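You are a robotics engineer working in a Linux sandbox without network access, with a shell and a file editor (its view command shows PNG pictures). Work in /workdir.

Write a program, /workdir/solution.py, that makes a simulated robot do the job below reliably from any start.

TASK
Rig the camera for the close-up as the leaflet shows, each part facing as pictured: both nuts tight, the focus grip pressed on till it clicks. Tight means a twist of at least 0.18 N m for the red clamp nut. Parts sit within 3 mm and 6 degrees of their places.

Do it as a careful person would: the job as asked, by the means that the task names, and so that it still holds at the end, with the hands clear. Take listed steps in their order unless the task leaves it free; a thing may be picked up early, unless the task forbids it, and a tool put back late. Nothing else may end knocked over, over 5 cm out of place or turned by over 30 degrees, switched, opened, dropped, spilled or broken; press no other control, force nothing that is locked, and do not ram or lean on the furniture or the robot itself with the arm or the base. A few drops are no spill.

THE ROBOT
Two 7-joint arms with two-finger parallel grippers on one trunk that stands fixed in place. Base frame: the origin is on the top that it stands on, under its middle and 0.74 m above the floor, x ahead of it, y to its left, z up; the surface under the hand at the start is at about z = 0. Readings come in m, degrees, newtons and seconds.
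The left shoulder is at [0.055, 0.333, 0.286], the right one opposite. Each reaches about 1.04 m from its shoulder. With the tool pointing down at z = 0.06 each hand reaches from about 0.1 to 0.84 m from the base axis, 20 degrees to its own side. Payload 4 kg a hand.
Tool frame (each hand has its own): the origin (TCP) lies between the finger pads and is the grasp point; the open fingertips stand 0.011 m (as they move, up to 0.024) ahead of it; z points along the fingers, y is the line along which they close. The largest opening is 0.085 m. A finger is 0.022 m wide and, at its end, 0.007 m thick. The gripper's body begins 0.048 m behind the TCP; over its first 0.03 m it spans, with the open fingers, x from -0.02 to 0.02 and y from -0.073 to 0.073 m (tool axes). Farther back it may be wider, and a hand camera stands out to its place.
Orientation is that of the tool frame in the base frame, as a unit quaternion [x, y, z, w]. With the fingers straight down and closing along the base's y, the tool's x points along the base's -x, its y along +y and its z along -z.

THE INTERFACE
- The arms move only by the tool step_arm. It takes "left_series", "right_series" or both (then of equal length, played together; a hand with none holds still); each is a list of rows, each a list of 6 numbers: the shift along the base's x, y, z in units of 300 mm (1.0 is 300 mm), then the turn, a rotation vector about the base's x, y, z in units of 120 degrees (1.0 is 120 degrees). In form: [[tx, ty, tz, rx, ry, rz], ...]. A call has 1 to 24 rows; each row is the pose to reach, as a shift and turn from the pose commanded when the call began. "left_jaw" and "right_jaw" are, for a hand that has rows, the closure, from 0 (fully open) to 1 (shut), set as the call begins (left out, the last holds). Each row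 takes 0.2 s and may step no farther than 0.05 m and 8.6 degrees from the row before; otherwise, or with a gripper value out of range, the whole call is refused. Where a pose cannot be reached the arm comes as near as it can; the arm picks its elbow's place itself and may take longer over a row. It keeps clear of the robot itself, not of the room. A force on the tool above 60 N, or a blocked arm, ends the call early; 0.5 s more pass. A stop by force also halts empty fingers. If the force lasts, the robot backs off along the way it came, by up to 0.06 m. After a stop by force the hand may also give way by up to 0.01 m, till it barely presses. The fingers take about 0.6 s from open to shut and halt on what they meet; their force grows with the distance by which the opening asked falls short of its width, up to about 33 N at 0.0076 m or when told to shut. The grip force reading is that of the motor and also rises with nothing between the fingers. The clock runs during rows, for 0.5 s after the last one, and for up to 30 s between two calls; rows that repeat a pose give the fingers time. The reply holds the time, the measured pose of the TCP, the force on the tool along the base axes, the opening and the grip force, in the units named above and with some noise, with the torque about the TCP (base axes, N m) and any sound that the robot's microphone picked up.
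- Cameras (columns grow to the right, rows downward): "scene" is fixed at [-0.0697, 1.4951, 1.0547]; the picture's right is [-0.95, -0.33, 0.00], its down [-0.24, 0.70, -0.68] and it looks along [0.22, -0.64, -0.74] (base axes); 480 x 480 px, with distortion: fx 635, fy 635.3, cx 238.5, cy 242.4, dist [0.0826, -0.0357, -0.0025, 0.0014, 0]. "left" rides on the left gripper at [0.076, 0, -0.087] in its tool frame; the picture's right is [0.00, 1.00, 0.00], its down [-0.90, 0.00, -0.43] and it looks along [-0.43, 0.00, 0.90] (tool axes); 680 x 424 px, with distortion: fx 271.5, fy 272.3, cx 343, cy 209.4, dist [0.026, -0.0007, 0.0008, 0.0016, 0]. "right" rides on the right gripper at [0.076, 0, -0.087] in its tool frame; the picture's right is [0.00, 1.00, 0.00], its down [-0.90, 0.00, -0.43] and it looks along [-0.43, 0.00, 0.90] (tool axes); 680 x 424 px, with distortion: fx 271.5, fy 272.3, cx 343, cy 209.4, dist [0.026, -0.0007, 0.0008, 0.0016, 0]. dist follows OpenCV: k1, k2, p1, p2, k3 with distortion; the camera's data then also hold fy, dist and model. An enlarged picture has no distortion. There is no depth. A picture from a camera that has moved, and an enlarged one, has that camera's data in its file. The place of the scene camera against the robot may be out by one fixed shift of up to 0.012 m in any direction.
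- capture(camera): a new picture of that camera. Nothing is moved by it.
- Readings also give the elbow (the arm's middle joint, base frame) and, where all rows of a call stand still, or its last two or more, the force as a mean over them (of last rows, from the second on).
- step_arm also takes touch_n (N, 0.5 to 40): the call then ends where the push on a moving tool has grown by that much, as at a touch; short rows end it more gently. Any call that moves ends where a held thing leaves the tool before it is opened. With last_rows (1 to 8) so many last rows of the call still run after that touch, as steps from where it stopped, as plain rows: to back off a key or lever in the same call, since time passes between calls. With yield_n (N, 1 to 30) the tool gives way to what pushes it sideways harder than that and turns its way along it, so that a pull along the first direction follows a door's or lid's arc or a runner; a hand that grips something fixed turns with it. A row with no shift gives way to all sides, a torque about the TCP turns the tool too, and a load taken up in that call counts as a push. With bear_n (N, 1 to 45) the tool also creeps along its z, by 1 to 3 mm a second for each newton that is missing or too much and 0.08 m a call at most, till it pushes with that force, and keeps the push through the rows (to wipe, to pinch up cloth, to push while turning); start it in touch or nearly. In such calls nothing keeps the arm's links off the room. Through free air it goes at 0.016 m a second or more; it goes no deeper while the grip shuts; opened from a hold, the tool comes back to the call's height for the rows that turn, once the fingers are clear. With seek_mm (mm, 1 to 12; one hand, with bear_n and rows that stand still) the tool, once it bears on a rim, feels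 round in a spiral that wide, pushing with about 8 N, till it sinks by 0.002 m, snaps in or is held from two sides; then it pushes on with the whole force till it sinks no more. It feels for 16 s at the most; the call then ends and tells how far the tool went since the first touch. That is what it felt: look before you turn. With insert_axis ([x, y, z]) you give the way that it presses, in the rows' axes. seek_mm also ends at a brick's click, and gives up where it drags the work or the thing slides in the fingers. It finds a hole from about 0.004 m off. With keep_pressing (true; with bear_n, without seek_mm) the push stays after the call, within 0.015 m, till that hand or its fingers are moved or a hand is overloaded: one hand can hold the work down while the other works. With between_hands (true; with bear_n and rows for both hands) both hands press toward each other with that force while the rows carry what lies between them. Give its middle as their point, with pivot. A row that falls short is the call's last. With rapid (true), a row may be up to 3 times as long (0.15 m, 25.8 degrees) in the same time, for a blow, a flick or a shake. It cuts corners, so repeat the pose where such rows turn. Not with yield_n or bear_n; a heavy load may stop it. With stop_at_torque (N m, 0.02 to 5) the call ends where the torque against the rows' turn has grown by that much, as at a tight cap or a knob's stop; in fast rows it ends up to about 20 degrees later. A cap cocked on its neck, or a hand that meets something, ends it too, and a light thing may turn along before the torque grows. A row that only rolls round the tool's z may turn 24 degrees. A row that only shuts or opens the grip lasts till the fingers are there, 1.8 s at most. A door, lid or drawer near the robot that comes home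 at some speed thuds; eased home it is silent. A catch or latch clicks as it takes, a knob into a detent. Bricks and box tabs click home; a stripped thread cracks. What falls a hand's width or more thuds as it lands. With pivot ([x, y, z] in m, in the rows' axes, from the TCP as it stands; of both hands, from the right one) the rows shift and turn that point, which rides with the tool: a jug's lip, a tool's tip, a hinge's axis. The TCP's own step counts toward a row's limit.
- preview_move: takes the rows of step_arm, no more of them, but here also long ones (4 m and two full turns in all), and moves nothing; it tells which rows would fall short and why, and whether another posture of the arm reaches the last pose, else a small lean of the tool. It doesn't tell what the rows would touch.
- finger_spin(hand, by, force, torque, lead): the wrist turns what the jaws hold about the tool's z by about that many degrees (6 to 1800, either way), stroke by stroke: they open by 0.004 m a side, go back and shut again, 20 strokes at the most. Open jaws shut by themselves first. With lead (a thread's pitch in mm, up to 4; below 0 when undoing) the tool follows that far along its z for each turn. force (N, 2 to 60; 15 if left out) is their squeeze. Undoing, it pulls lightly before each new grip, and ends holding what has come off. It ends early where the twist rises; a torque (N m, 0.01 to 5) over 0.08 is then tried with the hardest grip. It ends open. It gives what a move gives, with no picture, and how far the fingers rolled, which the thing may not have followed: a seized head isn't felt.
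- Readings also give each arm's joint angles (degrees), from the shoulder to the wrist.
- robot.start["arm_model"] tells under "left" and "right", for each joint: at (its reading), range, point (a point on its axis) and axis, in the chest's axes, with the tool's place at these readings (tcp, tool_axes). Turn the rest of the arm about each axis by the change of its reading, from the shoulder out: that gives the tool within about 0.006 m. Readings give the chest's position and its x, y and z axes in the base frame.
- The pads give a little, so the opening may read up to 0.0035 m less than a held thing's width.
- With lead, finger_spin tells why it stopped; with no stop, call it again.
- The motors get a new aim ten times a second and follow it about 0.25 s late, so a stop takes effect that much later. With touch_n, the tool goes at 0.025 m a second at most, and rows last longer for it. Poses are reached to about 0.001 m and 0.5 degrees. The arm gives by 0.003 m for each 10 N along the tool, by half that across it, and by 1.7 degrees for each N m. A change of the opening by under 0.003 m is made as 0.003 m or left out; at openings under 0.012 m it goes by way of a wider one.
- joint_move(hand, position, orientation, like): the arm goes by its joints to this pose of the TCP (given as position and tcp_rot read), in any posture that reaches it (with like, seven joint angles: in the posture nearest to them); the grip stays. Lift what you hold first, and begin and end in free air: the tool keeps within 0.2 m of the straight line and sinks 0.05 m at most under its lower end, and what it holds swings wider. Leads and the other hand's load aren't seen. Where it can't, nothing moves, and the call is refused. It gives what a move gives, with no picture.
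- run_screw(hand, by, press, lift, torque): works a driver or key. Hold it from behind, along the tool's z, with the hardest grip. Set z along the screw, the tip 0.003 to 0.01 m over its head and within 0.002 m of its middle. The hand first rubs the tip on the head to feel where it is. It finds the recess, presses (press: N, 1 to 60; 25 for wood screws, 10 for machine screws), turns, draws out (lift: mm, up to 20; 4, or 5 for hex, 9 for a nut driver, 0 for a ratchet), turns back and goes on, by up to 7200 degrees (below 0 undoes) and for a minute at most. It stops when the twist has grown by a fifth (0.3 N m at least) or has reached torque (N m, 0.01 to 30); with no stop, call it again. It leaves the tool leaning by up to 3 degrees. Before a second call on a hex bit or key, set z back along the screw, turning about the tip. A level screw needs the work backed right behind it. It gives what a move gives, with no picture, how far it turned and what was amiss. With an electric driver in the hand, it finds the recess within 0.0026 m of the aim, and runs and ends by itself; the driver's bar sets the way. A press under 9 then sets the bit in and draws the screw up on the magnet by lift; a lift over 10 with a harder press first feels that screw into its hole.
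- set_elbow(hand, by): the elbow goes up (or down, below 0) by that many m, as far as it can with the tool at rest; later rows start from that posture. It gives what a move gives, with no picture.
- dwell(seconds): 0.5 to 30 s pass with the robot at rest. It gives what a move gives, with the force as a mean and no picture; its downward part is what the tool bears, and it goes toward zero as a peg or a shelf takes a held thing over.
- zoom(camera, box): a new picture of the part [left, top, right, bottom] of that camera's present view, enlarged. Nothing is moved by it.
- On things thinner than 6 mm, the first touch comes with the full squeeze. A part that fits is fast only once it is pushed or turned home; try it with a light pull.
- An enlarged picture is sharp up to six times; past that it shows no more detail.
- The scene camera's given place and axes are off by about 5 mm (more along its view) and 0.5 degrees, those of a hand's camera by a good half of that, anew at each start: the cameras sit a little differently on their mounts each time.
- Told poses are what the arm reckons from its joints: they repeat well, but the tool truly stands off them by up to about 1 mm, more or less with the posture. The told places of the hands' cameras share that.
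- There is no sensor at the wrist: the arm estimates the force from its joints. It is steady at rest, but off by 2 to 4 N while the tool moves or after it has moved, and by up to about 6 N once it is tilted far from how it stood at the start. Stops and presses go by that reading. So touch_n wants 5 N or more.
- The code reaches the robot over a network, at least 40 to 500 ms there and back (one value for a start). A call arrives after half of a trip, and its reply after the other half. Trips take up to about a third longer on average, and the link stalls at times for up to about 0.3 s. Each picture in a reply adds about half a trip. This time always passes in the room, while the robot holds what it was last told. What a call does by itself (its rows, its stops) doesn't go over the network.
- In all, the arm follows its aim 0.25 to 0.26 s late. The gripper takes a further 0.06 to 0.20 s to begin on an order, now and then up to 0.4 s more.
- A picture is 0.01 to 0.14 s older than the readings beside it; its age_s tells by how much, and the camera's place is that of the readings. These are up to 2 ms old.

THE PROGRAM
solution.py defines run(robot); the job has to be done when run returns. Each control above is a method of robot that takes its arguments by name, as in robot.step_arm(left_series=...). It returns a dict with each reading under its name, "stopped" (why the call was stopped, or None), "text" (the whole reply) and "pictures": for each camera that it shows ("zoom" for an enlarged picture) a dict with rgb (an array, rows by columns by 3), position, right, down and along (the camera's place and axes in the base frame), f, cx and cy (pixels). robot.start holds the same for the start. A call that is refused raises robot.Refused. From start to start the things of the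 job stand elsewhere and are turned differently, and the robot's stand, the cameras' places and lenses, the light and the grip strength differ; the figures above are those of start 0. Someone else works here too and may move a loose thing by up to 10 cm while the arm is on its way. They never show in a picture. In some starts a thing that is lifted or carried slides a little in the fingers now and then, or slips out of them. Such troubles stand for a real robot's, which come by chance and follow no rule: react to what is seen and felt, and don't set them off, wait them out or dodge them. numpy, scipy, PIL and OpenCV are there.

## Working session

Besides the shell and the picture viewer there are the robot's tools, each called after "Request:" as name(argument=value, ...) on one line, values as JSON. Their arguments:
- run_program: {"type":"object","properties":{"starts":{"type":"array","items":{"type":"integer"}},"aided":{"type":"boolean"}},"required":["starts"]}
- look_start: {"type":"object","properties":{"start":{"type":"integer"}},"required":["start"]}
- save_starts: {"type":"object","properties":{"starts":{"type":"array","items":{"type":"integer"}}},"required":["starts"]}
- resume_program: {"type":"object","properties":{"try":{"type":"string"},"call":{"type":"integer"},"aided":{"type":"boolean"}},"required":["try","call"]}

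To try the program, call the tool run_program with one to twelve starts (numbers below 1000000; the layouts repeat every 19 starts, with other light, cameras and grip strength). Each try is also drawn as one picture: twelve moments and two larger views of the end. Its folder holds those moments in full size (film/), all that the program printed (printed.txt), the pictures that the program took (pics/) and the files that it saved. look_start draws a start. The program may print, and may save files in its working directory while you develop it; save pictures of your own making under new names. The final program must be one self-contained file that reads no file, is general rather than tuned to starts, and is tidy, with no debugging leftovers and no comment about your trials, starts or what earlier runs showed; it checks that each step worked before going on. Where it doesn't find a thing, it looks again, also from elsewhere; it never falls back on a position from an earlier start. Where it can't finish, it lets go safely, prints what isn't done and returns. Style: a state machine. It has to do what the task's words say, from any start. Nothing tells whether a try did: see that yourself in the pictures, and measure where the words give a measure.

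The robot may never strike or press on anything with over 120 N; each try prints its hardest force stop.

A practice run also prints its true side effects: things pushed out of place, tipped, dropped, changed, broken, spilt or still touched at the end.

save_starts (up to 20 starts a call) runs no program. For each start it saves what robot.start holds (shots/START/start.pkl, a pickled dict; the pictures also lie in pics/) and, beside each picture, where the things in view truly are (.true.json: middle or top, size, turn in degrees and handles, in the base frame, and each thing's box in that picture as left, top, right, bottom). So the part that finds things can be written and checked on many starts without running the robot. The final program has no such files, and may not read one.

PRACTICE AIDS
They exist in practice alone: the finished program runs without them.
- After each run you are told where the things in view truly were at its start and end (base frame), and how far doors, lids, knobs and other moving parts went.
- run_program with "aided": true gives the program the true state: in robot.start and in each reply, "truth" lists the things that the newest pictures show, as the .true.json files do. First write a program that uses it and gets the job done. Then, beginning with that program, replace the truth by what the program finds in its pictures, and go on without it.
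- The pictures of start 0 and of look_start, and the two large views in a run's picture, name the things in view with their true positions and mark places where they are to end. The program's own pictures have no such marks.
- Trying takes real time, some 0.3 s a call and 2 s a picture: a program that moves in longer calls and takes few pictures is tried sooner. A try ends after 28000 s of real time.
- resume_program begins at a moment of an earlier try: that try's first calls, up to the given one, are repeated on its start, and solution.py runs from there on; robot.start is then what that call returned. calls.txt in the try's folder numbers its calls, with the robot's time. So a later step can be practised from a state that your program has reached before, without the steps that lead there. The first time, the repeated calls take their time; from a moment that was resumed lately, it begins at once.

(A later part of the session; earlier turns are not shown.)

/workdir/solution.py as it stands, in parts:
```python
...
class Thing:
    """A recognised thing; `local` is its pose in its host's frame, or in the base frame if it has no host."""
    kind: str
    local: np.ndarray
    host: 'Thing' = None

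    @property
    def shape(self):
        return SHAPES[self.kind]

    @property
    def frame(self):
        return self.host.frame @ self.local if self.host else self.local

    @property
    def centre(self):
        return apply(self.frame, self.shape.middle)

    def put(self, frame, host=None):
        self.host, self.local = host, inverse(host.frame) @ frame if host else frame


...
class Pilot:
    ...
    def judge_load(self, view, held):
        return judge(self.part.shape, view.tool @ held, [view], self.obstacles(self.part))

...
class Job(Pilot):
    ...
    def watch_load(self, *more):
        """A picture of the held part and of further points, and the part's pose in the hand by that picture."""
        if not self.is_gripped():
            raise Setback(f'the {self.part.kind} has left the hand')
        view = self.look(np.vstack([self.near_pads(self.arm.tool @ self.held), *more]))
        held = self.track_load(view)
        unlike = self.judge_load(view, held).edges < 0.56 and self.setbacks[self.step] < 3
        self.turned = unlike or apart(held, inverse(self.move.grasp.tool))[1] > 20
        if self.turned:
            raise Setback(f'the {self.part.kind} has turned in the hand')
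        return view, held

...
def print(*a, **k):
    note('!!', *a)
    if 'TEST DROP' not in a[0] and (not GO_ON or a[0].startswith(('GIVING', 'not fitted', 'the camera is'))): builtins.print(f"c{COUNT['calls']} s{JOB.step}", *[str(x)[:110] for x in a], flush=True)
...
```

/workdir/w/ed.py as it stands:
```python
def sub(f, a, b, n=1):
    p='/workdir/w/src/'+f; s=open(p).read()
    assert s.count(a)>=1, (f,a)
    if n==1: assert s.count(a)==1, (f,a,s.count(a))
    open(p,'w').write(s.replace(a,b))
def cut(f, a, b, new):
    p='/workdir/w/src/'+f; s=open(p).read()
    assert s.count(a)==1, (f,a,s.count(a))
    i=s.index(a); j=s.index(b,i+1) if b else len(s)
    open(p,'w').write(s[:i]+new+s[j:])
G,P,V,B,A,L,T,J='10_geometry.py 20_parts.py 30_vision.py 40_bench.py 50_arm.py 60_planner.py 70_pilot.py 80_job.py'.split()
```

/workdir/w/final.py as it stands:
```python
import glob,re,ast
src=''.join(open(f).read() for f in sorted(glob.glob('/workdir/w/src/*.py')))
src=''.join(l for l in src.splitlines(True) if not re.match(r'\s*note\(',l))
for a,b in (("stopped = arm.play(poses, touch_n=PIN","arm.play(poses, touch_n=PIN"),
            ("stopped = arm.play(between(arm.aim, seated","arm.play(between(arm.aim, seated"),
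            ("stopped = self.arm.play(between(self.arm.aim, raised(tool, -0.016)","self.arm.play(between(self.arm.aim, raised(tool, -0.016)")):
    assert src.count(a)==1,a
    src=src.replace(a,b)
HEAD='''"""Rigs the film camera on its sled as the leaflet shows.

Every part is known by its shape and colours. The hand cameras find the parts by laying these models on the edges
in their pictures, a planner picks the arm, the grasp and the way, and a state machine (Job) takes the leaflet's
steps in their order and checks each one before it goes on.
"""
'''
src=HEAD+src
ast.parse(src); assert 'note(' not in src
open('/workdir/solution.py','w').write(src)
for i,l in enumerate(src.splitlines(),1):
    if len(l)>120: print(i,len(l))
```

```bash
cd /workdir; for s in 131 112 150 169 188 143 144 148; do echo "--- $s"; awk '/step 8 lens/{p=1} /step 9|step 10/{p=0} p' runs/034_start$s/notes.txt | grep -v " sled \| host \|gripped\|in hand" | cut -c1-170 | head -22; done; echo; grep "==\|!!\|inspect\|looked" runs/034_start149/notes.txt runs/034_start145/notes.txt | cut -c14-210; grep put_away runs/034_start149/log.txt | cut -c1-170
```

```text
--- 131
  c62 v24 == t=156 step 8 lens left l36/36 tilt 0/0 w48 open 66/56 cost 1.9 
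  c66 v26 inspect [e0.82 c0.69 x2.0 s0.61] [e0.86 c0.60 x1.0 s0.56] (0.0006 0.280) [171.9 402.9 25.4] 0.0490
  c73 v28 load [e0.93 c0.69 x1.0 s0.66] 1.460 [ 0.1 -0. -0. ] [0. 0.1 0. ]
  c77 v30 load [e0.91 c0.65 x1.0 s0.62] 1.379 [ 0. -0. 0.1] [ 0. -0. 0.]
  c80 v30 inserted 0 None [ 0.1 -0.7 0.2 0.3 -3.3 3.5] [0.4, -2.9, 0.6]
  c81 v31 load [e0.96 c0.61 x1.0 s0.64] 1.405 [-0. 0.1 -0.1] [ 0. -0.1 0. ]
  c81 v31 settle 0.583
  c84 v32 appraise [e0.82 c0.71 x1.0 s0.59] [-0.1 0.2 -0.5] [e0.54 c0.57 x1.0 s0.34] [0.6 2.6 5. ] 7.948
  c90 v35 appraise [e0.85 c0.83 x2.6 s0.72] [-0.1 0.2 -0.9] [e0.63 c0.74 x2.6 s0.50] [-0.2 0.7 7.3] 0.793
  c90 v35 !! the camera is rigged
--- 112
  c62 v24 == t=146 step 8 lens left l36/36 tilt 0/0 w48 open 66/56 cost 1.9 
  c66 v26 inspect [e0.37 c0.50 x2.0 s0.23] [e0.07 c0.17 x1.0 s0.03] (0.0037 2.501) [172.3 405.2 27.9] 0.0117
  c66 v26 !! inspect: the lens is not where it was
  c72 v29 looked round [] [('lens', array([167.9, 350.9, 24. ]), 0.0029701497964752534)]
  c72 v29 == t=174 step 8 lens left l48/48 tilt 0/0 w48 open 66/66 cost 6.4 STAGE
  c76 v31 inspect [e0.75 c0.57 x2.0 s0.50] [e0.72 c0.32 x1.0 s0.34] (0.0014 0.256) [168.4 350.6 25.4] 0.0569
  c85 v33 load [e0.94 c0.75 x1.0 s0.70] 1.528 [-0. -0.1 -0.1] [-0. -0. -0.]
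  c88 v34 load [e0.96 c0.75 x1.0 s0.72] 1.554 [ 0. -0. -0.1] [-0. -0.1 -0. ]
  c90 v34 inserted 0 None [0.1 0.2 0.1 1.1 1.1 3.1] [0.8, -1.3, -0.6]
  c92 v34 == t=218 step 8 lens left l0/0 tilt 0/0 w48 open 66/56 cost 0.0 
  c96 v36 inspect [e0.81 c0.73 x2.0 s0.62] [e0.81 c0.68 x1.0 s0.58] (0.0010 0.0364) [ 334.9 -166.2 24.3] 0.0314
  c104 v38 load [e0.89 c0.50 x1.0 s0.52] 1.156 [ 0.1 -0. -0.1] [-0. 0.1 -0.2]
  c108 v40 load [e0.87 c0.51 x1.0 s0.52] 1.159 [ 0. -0. 0.] [-0. 0. -0.1]
  c111 v40 inserted 0 it touched something [-0. -0.4 1.4 0.7 2.6 3.7] [-1.1, -2.4, -0.5]
  c112 v41 load [e0.95 c0.75 x0.5 s0.66] 1.597 [0.3 0. 1.6] [-0. -0.9 -0. ]
  c112 v41 settle 0.362
  c115 v42 appraise [e0.92 c0.81 x0.6 s0.69] [-0.1 -0.1 -0.7] [e0.94 c0.81 x0.6 s0.70] [-0.2 -0.1 -0.5] 0.386
  c122 v45 appraise [e0.79 c0.81 x2.6 s0.66] [ 0. -0.1 -1.7] [e0.59 c0.75 x2.6 s0.47] [0.1 0.4 6.3] 0.668
  c122 v45 !! the camera is rigged
--- 150
  c62 v24 == t=151 step 8 lens left l36/36 tilt 0/0 w48 open 66/56 cost 1.9 
  c66 v26 inspect [e0.84 c0.65 x2.0 s0.60] [e0.87 c0.59 x1.0 s0.57] (0.0014 0.955) [172.9 403.3 24.4] 0.0091
  c73 v28 load [e0.94 c0.68 x1.0 s0.66] 1.445 [ 0.6 -0.3 1.3] [ 0.2 -0.4 0.4]
  c77 v30 load [e0.92 c0.63 x1.0 s0.62] 1.352 [ 0.1 -0. -0. ] [ 0.1 -0.1 0.2]
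  c80 v30 inserted 0 None [-0.1 -0.5 0.7 4.4 0.1 0.2] [0.6, -2.4, -0.4]
  c81 v31 load [e0.97 c0.63 x1.0 s0.65] 1.431 [ 0.1 -0. -0.1] [ 0. -0. 0.]
  c81 v31 settle 0.701
  c84 v32 appraise [e0.83 c0.71 x1.0 s0.60] [ 0.2 0.5 -0.4] [e0.59 c0.58 x1.0 s0.38] [-0.3 -1.4 4. ] 7.054
  c90 v35 appraise [e0.86 c0.81 x2.6 s0.72] [ 0.1 0.5 -0.7] [e0.87 c0.82 x2.6 s0.73] [ 0.4 0.7 -0.7] 1.158
  c90 v35 !! the camera is rigged
--- 169
  c62 v24 == t=138 step 8 lens left l36/36 tilt 0/0 w48 open 66/56 cost 1.9 
  c66 v26 inspect [e0.78 c0.67 x2.0 s0.57] [e0.78 c0.62 x1.0 s0.52] (0.0016 0.575) [172.1 402.3 26. ] 0.0218
  c73 v28 load [e0.94 c0.61 x1.0 s0.62] 1.360 [-0. 0. 0.1] [-0. 0. -0.]
  c77 v30 load [e0.92 c0.59 x1.0 s0.59] 1.301 [-0. -0. -0.] [-0. -0.1 -0.1]
  c77 v30 BIAS -1.500 1
  c80 v30 inserted 0 None [ 0.2 -1.7 1.1 -5.4 -1.7 0. ] [0.4, -4.2, -0.8]
  c81 v31 load [e0.97 c0.58 x1.0 s0.62] 1.367 [ 0. -0. -0.] [ 0. -0.3 0. ]
  c81 v31 settle 1.361
  c84 v32 appraise [e0.82 c0.71 x1.0 s0.59] [ 0.1 0.5 -0.8] [e0.69 c0.60 x1.0 s0.45] [-2.7 0.3 0.9] 4.861
  c90 v35 appraise [e0.86 c0.81 x2.6 s0.72] [-0.1 0.4 -1.5] [e0.87 c0.81 x2.6 s0.72] [-0.4 0.5 -1.5] 1.045
  c90 v35 !! the camera is rigged
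--- 188
  c62 v24 == t=143 step 8 lens left l36/36 tilt 0/0 w48 open 66/56 cost 1.9 
  c66 v26 inspect [e0.83 c0.67 x2.0 s0.61] [e0.88 c0.60 x1.0 s0.57] (0.0008 0.707) [172.1 402.5 25. ] 0.0091
  c73 v28 load [e0.90 c0.69 x1.0 s0.64] 1.427 [ 0.6 -0. 1.4] [0.1 0.1 0.2]
  c77 v30 load [e0.90 c0.65 x1.0 s0.62] 1.373 [ 0.1 -0. 0. ] [ 0. -0. 0.1]
  c77 v30 BIAS -3 0
  c79 v30 inserted 0 it touched something [-0.2 -0.3 52.8 5.6 0.2 1.3] [1.8, -1.0, 0.0]
  c81 v30 pushed None [ 0.6 -2.8 8. 4.3 -1.1 0.9]
  c82 v31 load [e0.63 c0.66 x1.0 s0.44] 0.949 [ 3.8 -0. 2.6] [-0. 11.6 -0. ]
  c82 v31 settle 10.441
  c85 v32 load [e0.32 c0.77 x1.0 s0.24] 0.575 [ 3.7 -0. 3. ] [-0. 11.9 -0. ]
  c85 v32 !! align: the lens has turned in the hand
  c98 v35 looked round [] [('lens', array([196.9, 287. , 30.6]), 90.0017403935729)]
  c105 v38 appraise [e0.78 c0.70 x3.0 s0.60] [-0.3 0.4 0.3] [e0.79 c0.70 x3.0 s0.60] [-0.5 0.6 0.4] 0.451
  c105 v38 == t=242 step 8 lens left l42/48 tilt 90/0 w48 open 66/66 cost 6.3 STAGE
  c109 v40 inspect [e0.83 c0.84 x2.0 s0.70] [e0.78 c0.82 x1.0 s0.62] (0.0020 2.716) [197.4 286.8 33. ] 90.013
  c117 v42 load [e0.89 c0.73 x1.0 s0.66] 1.251 [ 1.6 -0. 5.2] [-0. -1. 0.]
  c120 v43 load [e0.87 c0.72 x1.0 s0.64] 1.386 [-0.1 -0. 0.2] [0. 0.1 0. ]
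  c122 v43 inserted 0 None [-0.4 -0.1 0.5 -4.2 0.3 0.7] [0.3, 0.5, 1.3]
  c124 v43 == t=292 step 8 lens left l12/12 tilt 0/0 w48 open 66/56 cost 0.3 
  c128 v45 inspect [e0.76 c0.73 x2.0 s0.59] [e0.75 c0.70 x1.0 s0.54] (0.0011 0.0731) [ 169.5 -250.5 24.7] 0.0150
  c135 v47 load [e0.93 c0.38 x1.0 s0.48] 1.074 [ 0.1 -0. -0.1] [ 0. -0. -0.]
  c139 v49 load [e0.91 c0.42 x1.0 s0.49] 1.113 [0. 0. 0.] [ 0. -0. -0.]
--- 143
  c112 v43 == t=360 step 8 lens left l24/24 tilt 0/0 w48 open 66/56 cost 0.9 
  c116 v45 inspect [e0.89 c0.71 x2.0 s0.67] [e0.93 c0.64 x1.0 s0.63] (0.0020 0.225) [314.1 424.5 30.1] 0.0177
  c123 v47 load [e0.91 c0.67 x1.0 s0.64] 1.385 [-0.1 -0. 0.2] [0. 0.1 0. ]
  c127 v49 load [e0.92 c0.67 x1.0 s0.64] 1.392 [-0. -0. 0.1] [-0. -0. -0.]
  c127 v49 BIAS -3 0
  c129 v49 inserted 0 it touched something [ 0.4 -0.4 55.4 2.6 -2.1 1.9] [0.0, 0.3, -2.6]
  c132 v50 load [e0.94 c0.68 x1.0 s0.66] 1.281 [-0.3 0.1 0.2] [ 0.1 -11.8 0.4]
  c135 v50 inserted 1 None [-0.1 0.1 0.3 -0.9 -3.9 -1.9] [0.1, 0.0, -0.2]
  c136 v51 load [e0.92 c0.66 x1.0 s0.64] 1.409 [ 0.2 -0. -0.2] [0. 0.1 0.1]
  c136 v51 settle 0.439
  c139 v52 appraise [e0.82 c0.70 x1.0 s0.59] [-0.2 0.3 -0.3] [e0.79 c0.65 x1.0 s0.54] [-1.8 0.8 0.2] 2.726
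  c146 v55 appraise [e0.85 c0.82 x2.6 s0.71] [ 0. 0.3 -1.2] [e0.85 c0.81 x2.6 s0.71] [-0.3 0.4 -1.2] 0.582
  c146 v55 !! the camera is rigged
--- 144
  c67 v24 == t=161 step 8 lens left l24/24 tilt 0/0 w48 open 66/53 cost 1.5 
  c71 v26 inspect [e0.84 c0.61 x2.0 s0.59] [e0.87 c0.58 x1.0 s0.56] (0.0021 0.671) [163.2 430.5 24.7] 0.0418
  c78 v28 load [e0.90 c0.32 x1.0 s0.43] 0.937 [ 0. 0.1 -0.1] [-0. -0.1 -0. ]
  c82 v30 load [e0.87 c0.33 x1.0 s0.42] 0.915 [-0. -0. 0.1] [0. 0. 0.]
  c82 v30 BIAS 2.200 1
  c85 v30 inserted 0 None [ 0.5 0.8 -0.1 -1.6 0.2 -3.4] [-1.3, 1.1, -1.7]
  c86 v31 load [e0.70 c0.06 x0.1 s0.08] 0.471 [0. 0. 0.1] [-0. 0.2 -0. ]
  c86 v31 settle 0.429
  c89 v32 appraise [e0.80 c0.67 x0.5 s0.52] [ 0.2 -0.8 0.3] [e0.58 c0.57 x0.6 s0.35] [ 1.5 -0.9 2.5] 11.872
  c96 v35 appraise [e0.81 c0.78 x2.6 s0.66] [ 0.9 -0.7 -0.9] [e0.80 c0.79 x2.6 s0.66] [ 1.2 -1. -1.3] 0.944
  c96 v35 !! the camera is rigged
--- 148
  c62 v24 == t=149 step 8 lens left l12/12 tilt 0/0 w48 open 66/56 cost 0.2 
  c66 v26 inspect [e0.83 c0.78 x2.0 s0.67] [e0.80 c0.77 x1.0 s0.61] (0.0014 0.387) [324.5 701.3 25. ] 0.0196
  c73 v28 load [e0.87 c0.78 x1.0 s0.67] 1.460 [ 0.3 0. -0.2] [-0. 0.7 0.1]
  c77 v30 load [e0.83 c0.76 x1.0 s0.63] 1.372 [ 0.1 -0. -0. ] [-0. -0. 0.]
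  c77 v30 BIAS -1.800 1
  c79 v30 inserted 0 it touched something [ 0.1 1.5 44.5 -0.3 -1.4 -3. ] [1.7, 1.7, -0.8]
  c81 v30 pushed None [ 0.6 1.5 1.4 -0.4 -3.9 0.1]
  c82 v31 load [e0.94 c0.87 x0.6 s0.74] 1.763 [-0. 0. -0.1] [ 0. 0.3 -0.1]
  c82 v31 settle 1.634
  c85 v32 appraise [e0.80 c0.82 x0.7 s0.62] [ 0.1 -0.5 0.4] [e0.80 c0.81 x0.7 s0.61] [ 1. -0.6 -1.2] 2.129

t149/notes.txt:  c39 v15 == t=77 step 0 rod left l12/12 tilt 0/0 w15 open 33/23 cost 0.2 
t149/notes.txt:  c43 v17 inspect [e0.88 c0.92 x1.8 s0.79] [e0.79 c0.92 x0.8 s0.67] (0.0007 0.0314) [453.9 260.4 13.9] 0.0026
t149/notes.txt:  c52 v20 !! align: TEST turn of the rod
t149/notes.txt:  c65 v23 looked round [] [('rod', array([510.3, 261.4, 12.8]), 0.0003038162847265745), ('rod', array([231.6, 597.3, 7.7]), 0.0010109808418694297)]
t149/notes.txt:  c72 v26 == t=175 step 0 rod left l12/12 tilt 0/0 w15 open 33/23 cost 0.7 
t149/notes.txt:  c76 v28 inspect [e0.96 c0.87 x1.7 s0.83] [e0.95 c0.81 x0.8 s0.73] (0.0004 0.0217) [231.8 597. 7.9] 0.0002
t149/notes.txt:  c96 v35 == t=217 step 2 clamp left l0/0 tilt 0/0 w24 open 42/32 cost 0.6 
t149/notes.txt:  c100 v37 inspect [e0.97 c0.77 x2.0 s0.77] [e0.96 c0.82 x1.0 s0.76] (0.0011 0.242) [400.6 -55.4 0.1] 0.0033
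t149/notes.txt:  c105 v38 !! grasp: the left arm stopped: stopped in row 4 (left hand): the held thing left the tool; the commanded pose is now the measured one
t149/notes.txt:  c112 v41 looked round [] [('clamp', array([214. , 351.2, 6. ]), 0.0002844681030880212), ('clamp', array([411.4, -60.6, 6.7]), 6.464447996507932)]
t149/notes.txt:  c119 v44 == t=287 step 2 clamp left l6/0 tilt 6/0 w24 open 42/32 cost 0.6 
t149/notes.txt:  c123 v46 inspect [e0.90 c0.67 x2.0 s0.66] [e0.87 c0.60 x1.0 s0.57] (0.0015 179.932) [411.1 -60.4 1.9] 1.335
t149/notes.txt:  c123 v46 == t=298 step 2 clamp left l1/0 tilt 1/0 w24 open 42/32 cost 0.6 
t149/notes.txt:  c127 v48 inspect [e0.94 c0.79 x2.0 s0.77] [e0.91 c0.86 x1.0 s0.75] (0.0002 0.0321) [411.1 -60.5 1.7] 1.327
t149/notes.txt:  c136 v51 !! align: TEST turn of the clamp
t149/notes.txt:  c149 v54 looked round [] [('clamp', array([214. , 351.2, 6. ]), 0.0002844681030880212), ('clamp', array([222.9, 564.7, 6.8]), 10.176534849544725)]
t149/notes.txt:  c156 v57 == t=407 step 2 clamp left l10/0 tilt 10/0 w24 open 42/32 cost 1.6 
t149/notes.txt:  c160 v59 inspect [e0.96 c0.71 x2.0 s0.73] [e0.96 c0.71 x1.0 s0.70] (0.0019 10.175) [222.4 565.3 0.2] 0.0051
t149/notes.txt:  c183 v68 !! the camera is rigged
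t145/notes.txt:  c59 v22 == t=153 step 7 camera right l12/12 tilt 0/0 w58 open 76/66 cost 2.1 
t145/notes.txt:  c64 v24 inspect [e0.79 c0.76 x2.0 s0.63] [e0.74 c0.76 x1.0 s0.56] (0.0006 0.793) [ 91.7 183.2 0.3] 0.0559
t145/notes.txt:  c88 v31 == t=218 step 8 lens left l24/24 tilt 0/0 w48 open 66/53 cost 1.5 
t145/notes.txt:  c92 v33 inspect [e0.85 c0.70 x2.0 s0.64] [e0.86 c0.60 x1.0 s0.57] (0.0011 0.529) [119.1 501.8 25.1] 0.0435
t145/notes.txt:  c97 v34 !! grasp: the left arm stopped: stopped in row 5 (left hand): the held thing left the tool; the commanded pose is now the measured one
t145/notes.txt:  c103 v37 looked round [] [('lens', array([129.1, 506.1, 24.3]), 5.156679739517735e-05)]
t145/notes.txt:  c111 v40 == t=272 step 8 lens left l24/24 tilt 0/0 w48 open 66/53 cost 1.5 
t145/notes.txt:  c115 v42 inspect [e0.84 c0.70 x2.0 s0.63] [e0.84 c0.60 x1.0 s0.55] (0.0012 0.276) [129.2 506.5 25.5] 0.0423
t145/notes.txt:  c133 v48 == t=327 step 10 battery left l0/0 tilt 0/0 w37 open 55/45 cost 0.0 
t145/notes.txt:  c137 v50 inspect [e0.99 c1.00 x2.0 s0.94] [e0.99 c1.00 x1.0 s0.90] (0.0008 0.0211) [547.1 510.8 0.2] 0.0145
t145/notes.txt:  c147 v53 !! align: TEST turn of the battery
t145/notes.txt:  c163 v56 looked round [] [('battery', array([ 305.9, -270.5, 39.3]), 38.77426860514664)]
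t145/notes.txt:  c170 v59 == t=416 step 10 battery left l15/24 tilt 39/0 w37 open 55/45 cost 0.6 
t145/notes.txt:  c174 v61 inspect [e0.52 c0.28 x2.0 s0.25] [e0.76 c0.41 x1.0 s0.41] (0.0252 38.826) [ 308.3 -270.8 -0. ] 0.0516
t145/notes.txt:  c174 v61 !! inspect: the battery is not where it was
t145/notes.txt:  c180 v64 looked round [] [('battery', array([ 185. , -136.5, 25. ]), 0.00029872318612172175)]
t145/notes.txt:  c180 v64 == t=444 step 10 battery left l0/0 tilt 0/0 w37 open 55/45 cost 0.0 
t145/notes.txt:  c184 v66 inspect [e0.99 c1.00 x2.0 s0.94] [e0.99 c1.00 x1.0 s0.90] (0.0002 0.0579) [ 185.2 -136.5 0.2] 0.0093
t145/notes.txt:  c209 v75 !! the camera is rigged
54 t=128.3 put_away step_arm {'left_series': 3} p=[0.4013, 0.2554, 0.1314] F=[-0.9, 0.8, -3.5] w=0.015 q=[38.4, 23.6, 21.8, 117.1, 4.1, 44.7, 68.9] 
55 t=131.1 put_away step_arm {'left_series': 10} p=[0.2221, 0.5652, 0.1319] F=[0.9, -1.8, -2.3] w=0.015 q=[-7.5, 20.2, 45.9, 128.5, -4.3, 40.4, 77.7] 
56 t=135.8 put_away step_arm {'left_series': 20, 'touch_n': 7.0} p=[0.2223, 0.5654, 0.0512] F=[0.0, -0.8, 0.1] w=0.015 q=[-17.8, 32.6, 34.8, 133.2, -15.7, 23.9, 85.8] 
57 t=137.6 put_away step_arm {'left_series': 13, 'touch_n': 7.0} p=[0.2232, 0.566, 0.0383] F=[-0.5, 0.5, 0.1] w=0.015 q=[-20.1, 34.3, 32.0, 133.6, -17.2, 21.1, 86.7] stop
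58 t=138.6 put_away step_arm {'left_series': 1, 'left_jaw': 0.68} p=[0.2225, 0.565, 0.0385] F=[-0.4, -0.5, -2.1] w=0.0265 q=[-20.1, 34.5, 32.1, 133.3, -17.0, 21.7, 86.6] 
59 t=140.7 put_away step_arm {'left_series': 6} p=[0.2376, 0.5595, 0.1169] F=[1.0, -1.3, -3.0] w=0.0265 q=[-8.0, 23.2, 42.9, 128.1, -6.7, 38.8, 76.9] 
138 t=344.7 put_away step_arm {'left_series': 3} p=[0.3721, 0.3952, 0.1489] F=[-0.5, -0.7, -3.3] w=0.0241 q=[-14.3, 15.0, -3.0, 123.1, 1.5, 41.8, 10.2] 
139 t=347.5 put_away step_arm {'left_series': 6} p=[0.2235, 0.5647, 0.1484] F=[-0.9, -0.5, -4.6] w=0.0241 q=[-41.8, 11.4, 15.7, 128.8, -4.6, 40.3, 17.0] 
140 t=352.9 put_away step_arm {'left_series': 20, 'touch_n': 7.0} p=[0.2226, 0.5654, 0.0703] F=[-1.3, -0.5, -1.5] w=0.0241 q=[-46.8, 23.7, 11.2, 134.7, -11.7, 22.4, 24.1]
141 t=356.1 put_away step_arm {'left_series': 18, 'touch_n': 7.0} p=[0.2221, 0.5648, 0.0303] F=[0.3, -1.4, -0.3] w=0.0241 q=[-50.6, 30.9, 6.6, 136.6, -14.6, 13.1, 26.6] s
142 t=357.1 put_away step_arm {'left_series': 1, 'left_jaw': 0.58} p=[0.2221, 0.5648, 0.0302] F=[0.5, -1.2, -1.2] w=0.036 q=[-50.5, 30.9, 6.6, 136.6, -14.6, 13.1, 26.6] 
143 t=359.0 put_away step_arm {'left_series': 6} p=[0.2221, 0.5646, 0.1101] F=[-0.9, -0.9, -1.7] w=0.036 q=[-43.6, 16.9, 14.5, 132.3, -7.9, 31.5, 20.5] 
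```

```bash
cd /workdir; python3 - <<'E'
exec(open('/workdir/w/ed.py').read())
sub(J,"""        unlike = self.judge_load(view, held).edges < 0.56 and self.setbacks[self.step] < 3
""","""        verdict = self.judge_load(view, held)
        unlike = verdict.edges < 0.56 and verdict.extent > 0.45 and self.setbacks[self.step] < 3
""")
E
python3 w/final.py && python3 w/lint.py solution.py; cp solution.py w/final_v12.py; cp -r w/src w/src_v12; grep -n "note(\|truth\|open(\|pickle" solution.py | head; diff w/final_v11.py solution.py; python3 -c "
import importlib.util as u
s=u.spec_from_file_location('s','solution.py'); m=u.module_from_spec(s); s.loader.exec_module(m); print(m.run)"
```

```text
unused: ['_']
long lines: []
2135c2135
<         self.attempts, self.searches, self.review_due = 0, 0, False
---
>         self.attempts, self.searches, self.review_due, self.turned = 0, 0, False, False
2357c2357,2363
<         return view, self.track_load(view)
---
>         held = self.track_load(view)
>         verdict = self.judge_load(view, held)
>         unlike = verdict.edges < 0.56 and verdict.extent > 0.45 and self.setbacks[self.step] < 3
>         self.turned = unlike or apart(held, inverse(self.move.grasp.tool))[1] > 20
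>         if self.turned:
>             raise Setback(f'the {self.part.kind} has turned in the hand')
>         return view, held
2403,2405c2409,2413
<         self.line(above, 0.01)
<         poses = between(above, entered, 0.0015) + between(entered, seated, 0.003)
<         if self.move.host and self.move.host.kind == 'floodlight':
---
>         host = self.move.host and self.move.host.kind
>         way = self.flange_way(above) if host and self.part.kind == 'lens' else [above, entered]
>         self.line(way[0], 0.01)
>         poses = [at for ends in zip(way, way[1:]) for at in between(*ends, 0.0015)] + between(way[-1], seated, 0.003)
>         if host == 'floodlight':
2409c2417
<         arm.play(poses, touch_n=PIN_TOUCH if self.move.host and self.part.kind in PINNED else TOUCH)
---
>         arm.play(poses, touch_n=PIN_TOUCH if host and self.part.kind in PINNED else TOUCH)
2413c2421
<         if not self.move.host:
---
>         if not host:
2423a2432,2436
>     def flange_way(self, above):
>         """The lens passes the camera's top edge a little ahead of it, and is then drawn back over its slot."""
>         ahead, level = shift(self.move.goal[:3, 0] * 3 * MM), raised(above, -0.02)
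>         return [ahead @ above, ahead @ level, level]
> 
2449c2462,2464
<         if self.attempts == len(FEELERS):
---
>         if self.attempts < len(FEELERS):
>             return self.align
>         if self.move.host:
2451c2466
<         return self.align
---
>         return self.put_away
2594c2609
<         arm = self.arm
---
>         arm, turned, self.turned = self.arm, self.turned, False
2600a2616,2617
>             if turned:
>                 return self.put_away
2615a2633,2650
> 
>     def put_away(self):
>         """Lays the held part on bare table as it hangs, to be looked for and taken anew."""
>         arm = self.arm
>         self.line(raised(arm.aim, 0.03), 0.01)
>         _, bearing, height, yaw, *lean = arm.polar(arm.aim)
>         for spot in self.bench.free_spots(self.part)[0]:
>             radius, toward = arm.polar(pose(*spot))[:2]
>             high, low = (arm.at_polar(radius, toward, z, yaw + toward - bearing, *lean) for z in (height, 0.04))
>             roomy = all(self.planner.is_free(arm, tool, FULL_OPENING, self.obstacles(), 0.015, self.load())
>                         for tool in between(high, low, 0.02))
>             if roomy and self.reach(high):
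>                 arm.play(between(arm.aim, raised(low, -0.04), 0.004), touch_n=TOUCH)
>                 arm.set_width(min(arm.width + 0.012, FULL_OPENING))
>                 self.lose(low[:3, 3], True)
>                 self.line(raised(arm.aim, BACK_OFF, -arm.aim[:3, 2]), 0.015)
>                 return self.choose
>         raise Setback(f'there is no place to lay the {self.part.kind}')
Traceback (most recent call last):
  File "<string>", line 3, in <module>
    s=u.spec_from_file_location('s','solution.py'); m=u.module_from_spec(s); s.loader.exec_module(m); print(m.run)
                                                                             ~~~~~~~~~~~~~~~~~~~~^^^
  File "<frozen importlib._bootstrap_external>", line 1023, in exec_module
  File "<frozen importlib._bootstrap>", line 488, in _call_with_frames_removed
  File "/workdir/solution.py", line 930, in <module>
    @dataclass(eq=False)
     ~~~~~~~~~^^^^^^^^^^
    return _process_class(cls, init, repr, eq, order, unsafe_hash,
                          frozen, match_args, kw_only, slots,
                          weakref_slot)
    and _is_type(type, cls, dataclasses, dataclasses.KW_ONLY,
        ~~~~~~~~^^^^^^^^^^^^^^^^^^^^^^^^^^^^^^^^^^^^^^^^^^^^^
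                 _is_kw_only))):
                 ^^^^^^^^^^^^
    ns = sys.modules.get(cls.__module__).__dict__
         ^^^^^^^^^^^^^^^^^^^^^^^^^^^^^^^^^^^^^^^^
AttributeError: 'NoneType' object has no attribute '__dict__'. Did you mean: '__dir__'?
```

```bash
cd /workdir; grep -n ": '[A-Z][a-z]*'" w/src/*.py; python3 - <<'E'
exec(open('/workdir/w/ed.py').read())
sub(B,"    host: 'Thing' = None","    host: object = None")
E
python3 w/final.py && python3 w/lint.py solution.py; cp solution.py w/final_v12.py; cp w/src/* w/src_v12/; python3 -c "
import importlib.util as u
s=u.spec_from_file_location('s','solution.py'); m=u.module_from_spec(s); s.loader.exec_module(m); print(m.run)"; head -25 solution.py; tail -5 solution.py
```

```text
w/src/40_bench.py:10:    host: 'Thing' = None
unused: ['_']
long lines: []
<function run at 0x7fd5801d40e0>
"""Rigs the film camera on its sled as the leaflet shows.

Every part is known by its shape and colours. The hand cameras find the parts by laying these models on the edges
in their pictures, a planner picks the arm, the grasp and the way, and a state machine (Job) takes the leaflet's
steps in their order and checks each one before it goes on.
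"""
import math
from collections import Counter
from contextlib import suppress
from dataclasses import dataclass, replace
from functools import cached_property, lru_cache
from itertools import islice, product

import cv2
import numpy as np
from scipy.spatial import cKDTree
from scipy.spatial.transform import Rotation

MM = 0.001
UP = np.array([0.0, 0.0, 1.0])
DARK, METAL, WHITE, RED, YELLOW, TEAL, PURPLE, GREEN, ORANGE, BLUE, SLATE, HOLE, CHROME, SCREEN = range(14)


# ---------------------------------------------------------------- poses and solids

        return None


def run(robot):
    Job(robot).run()
```

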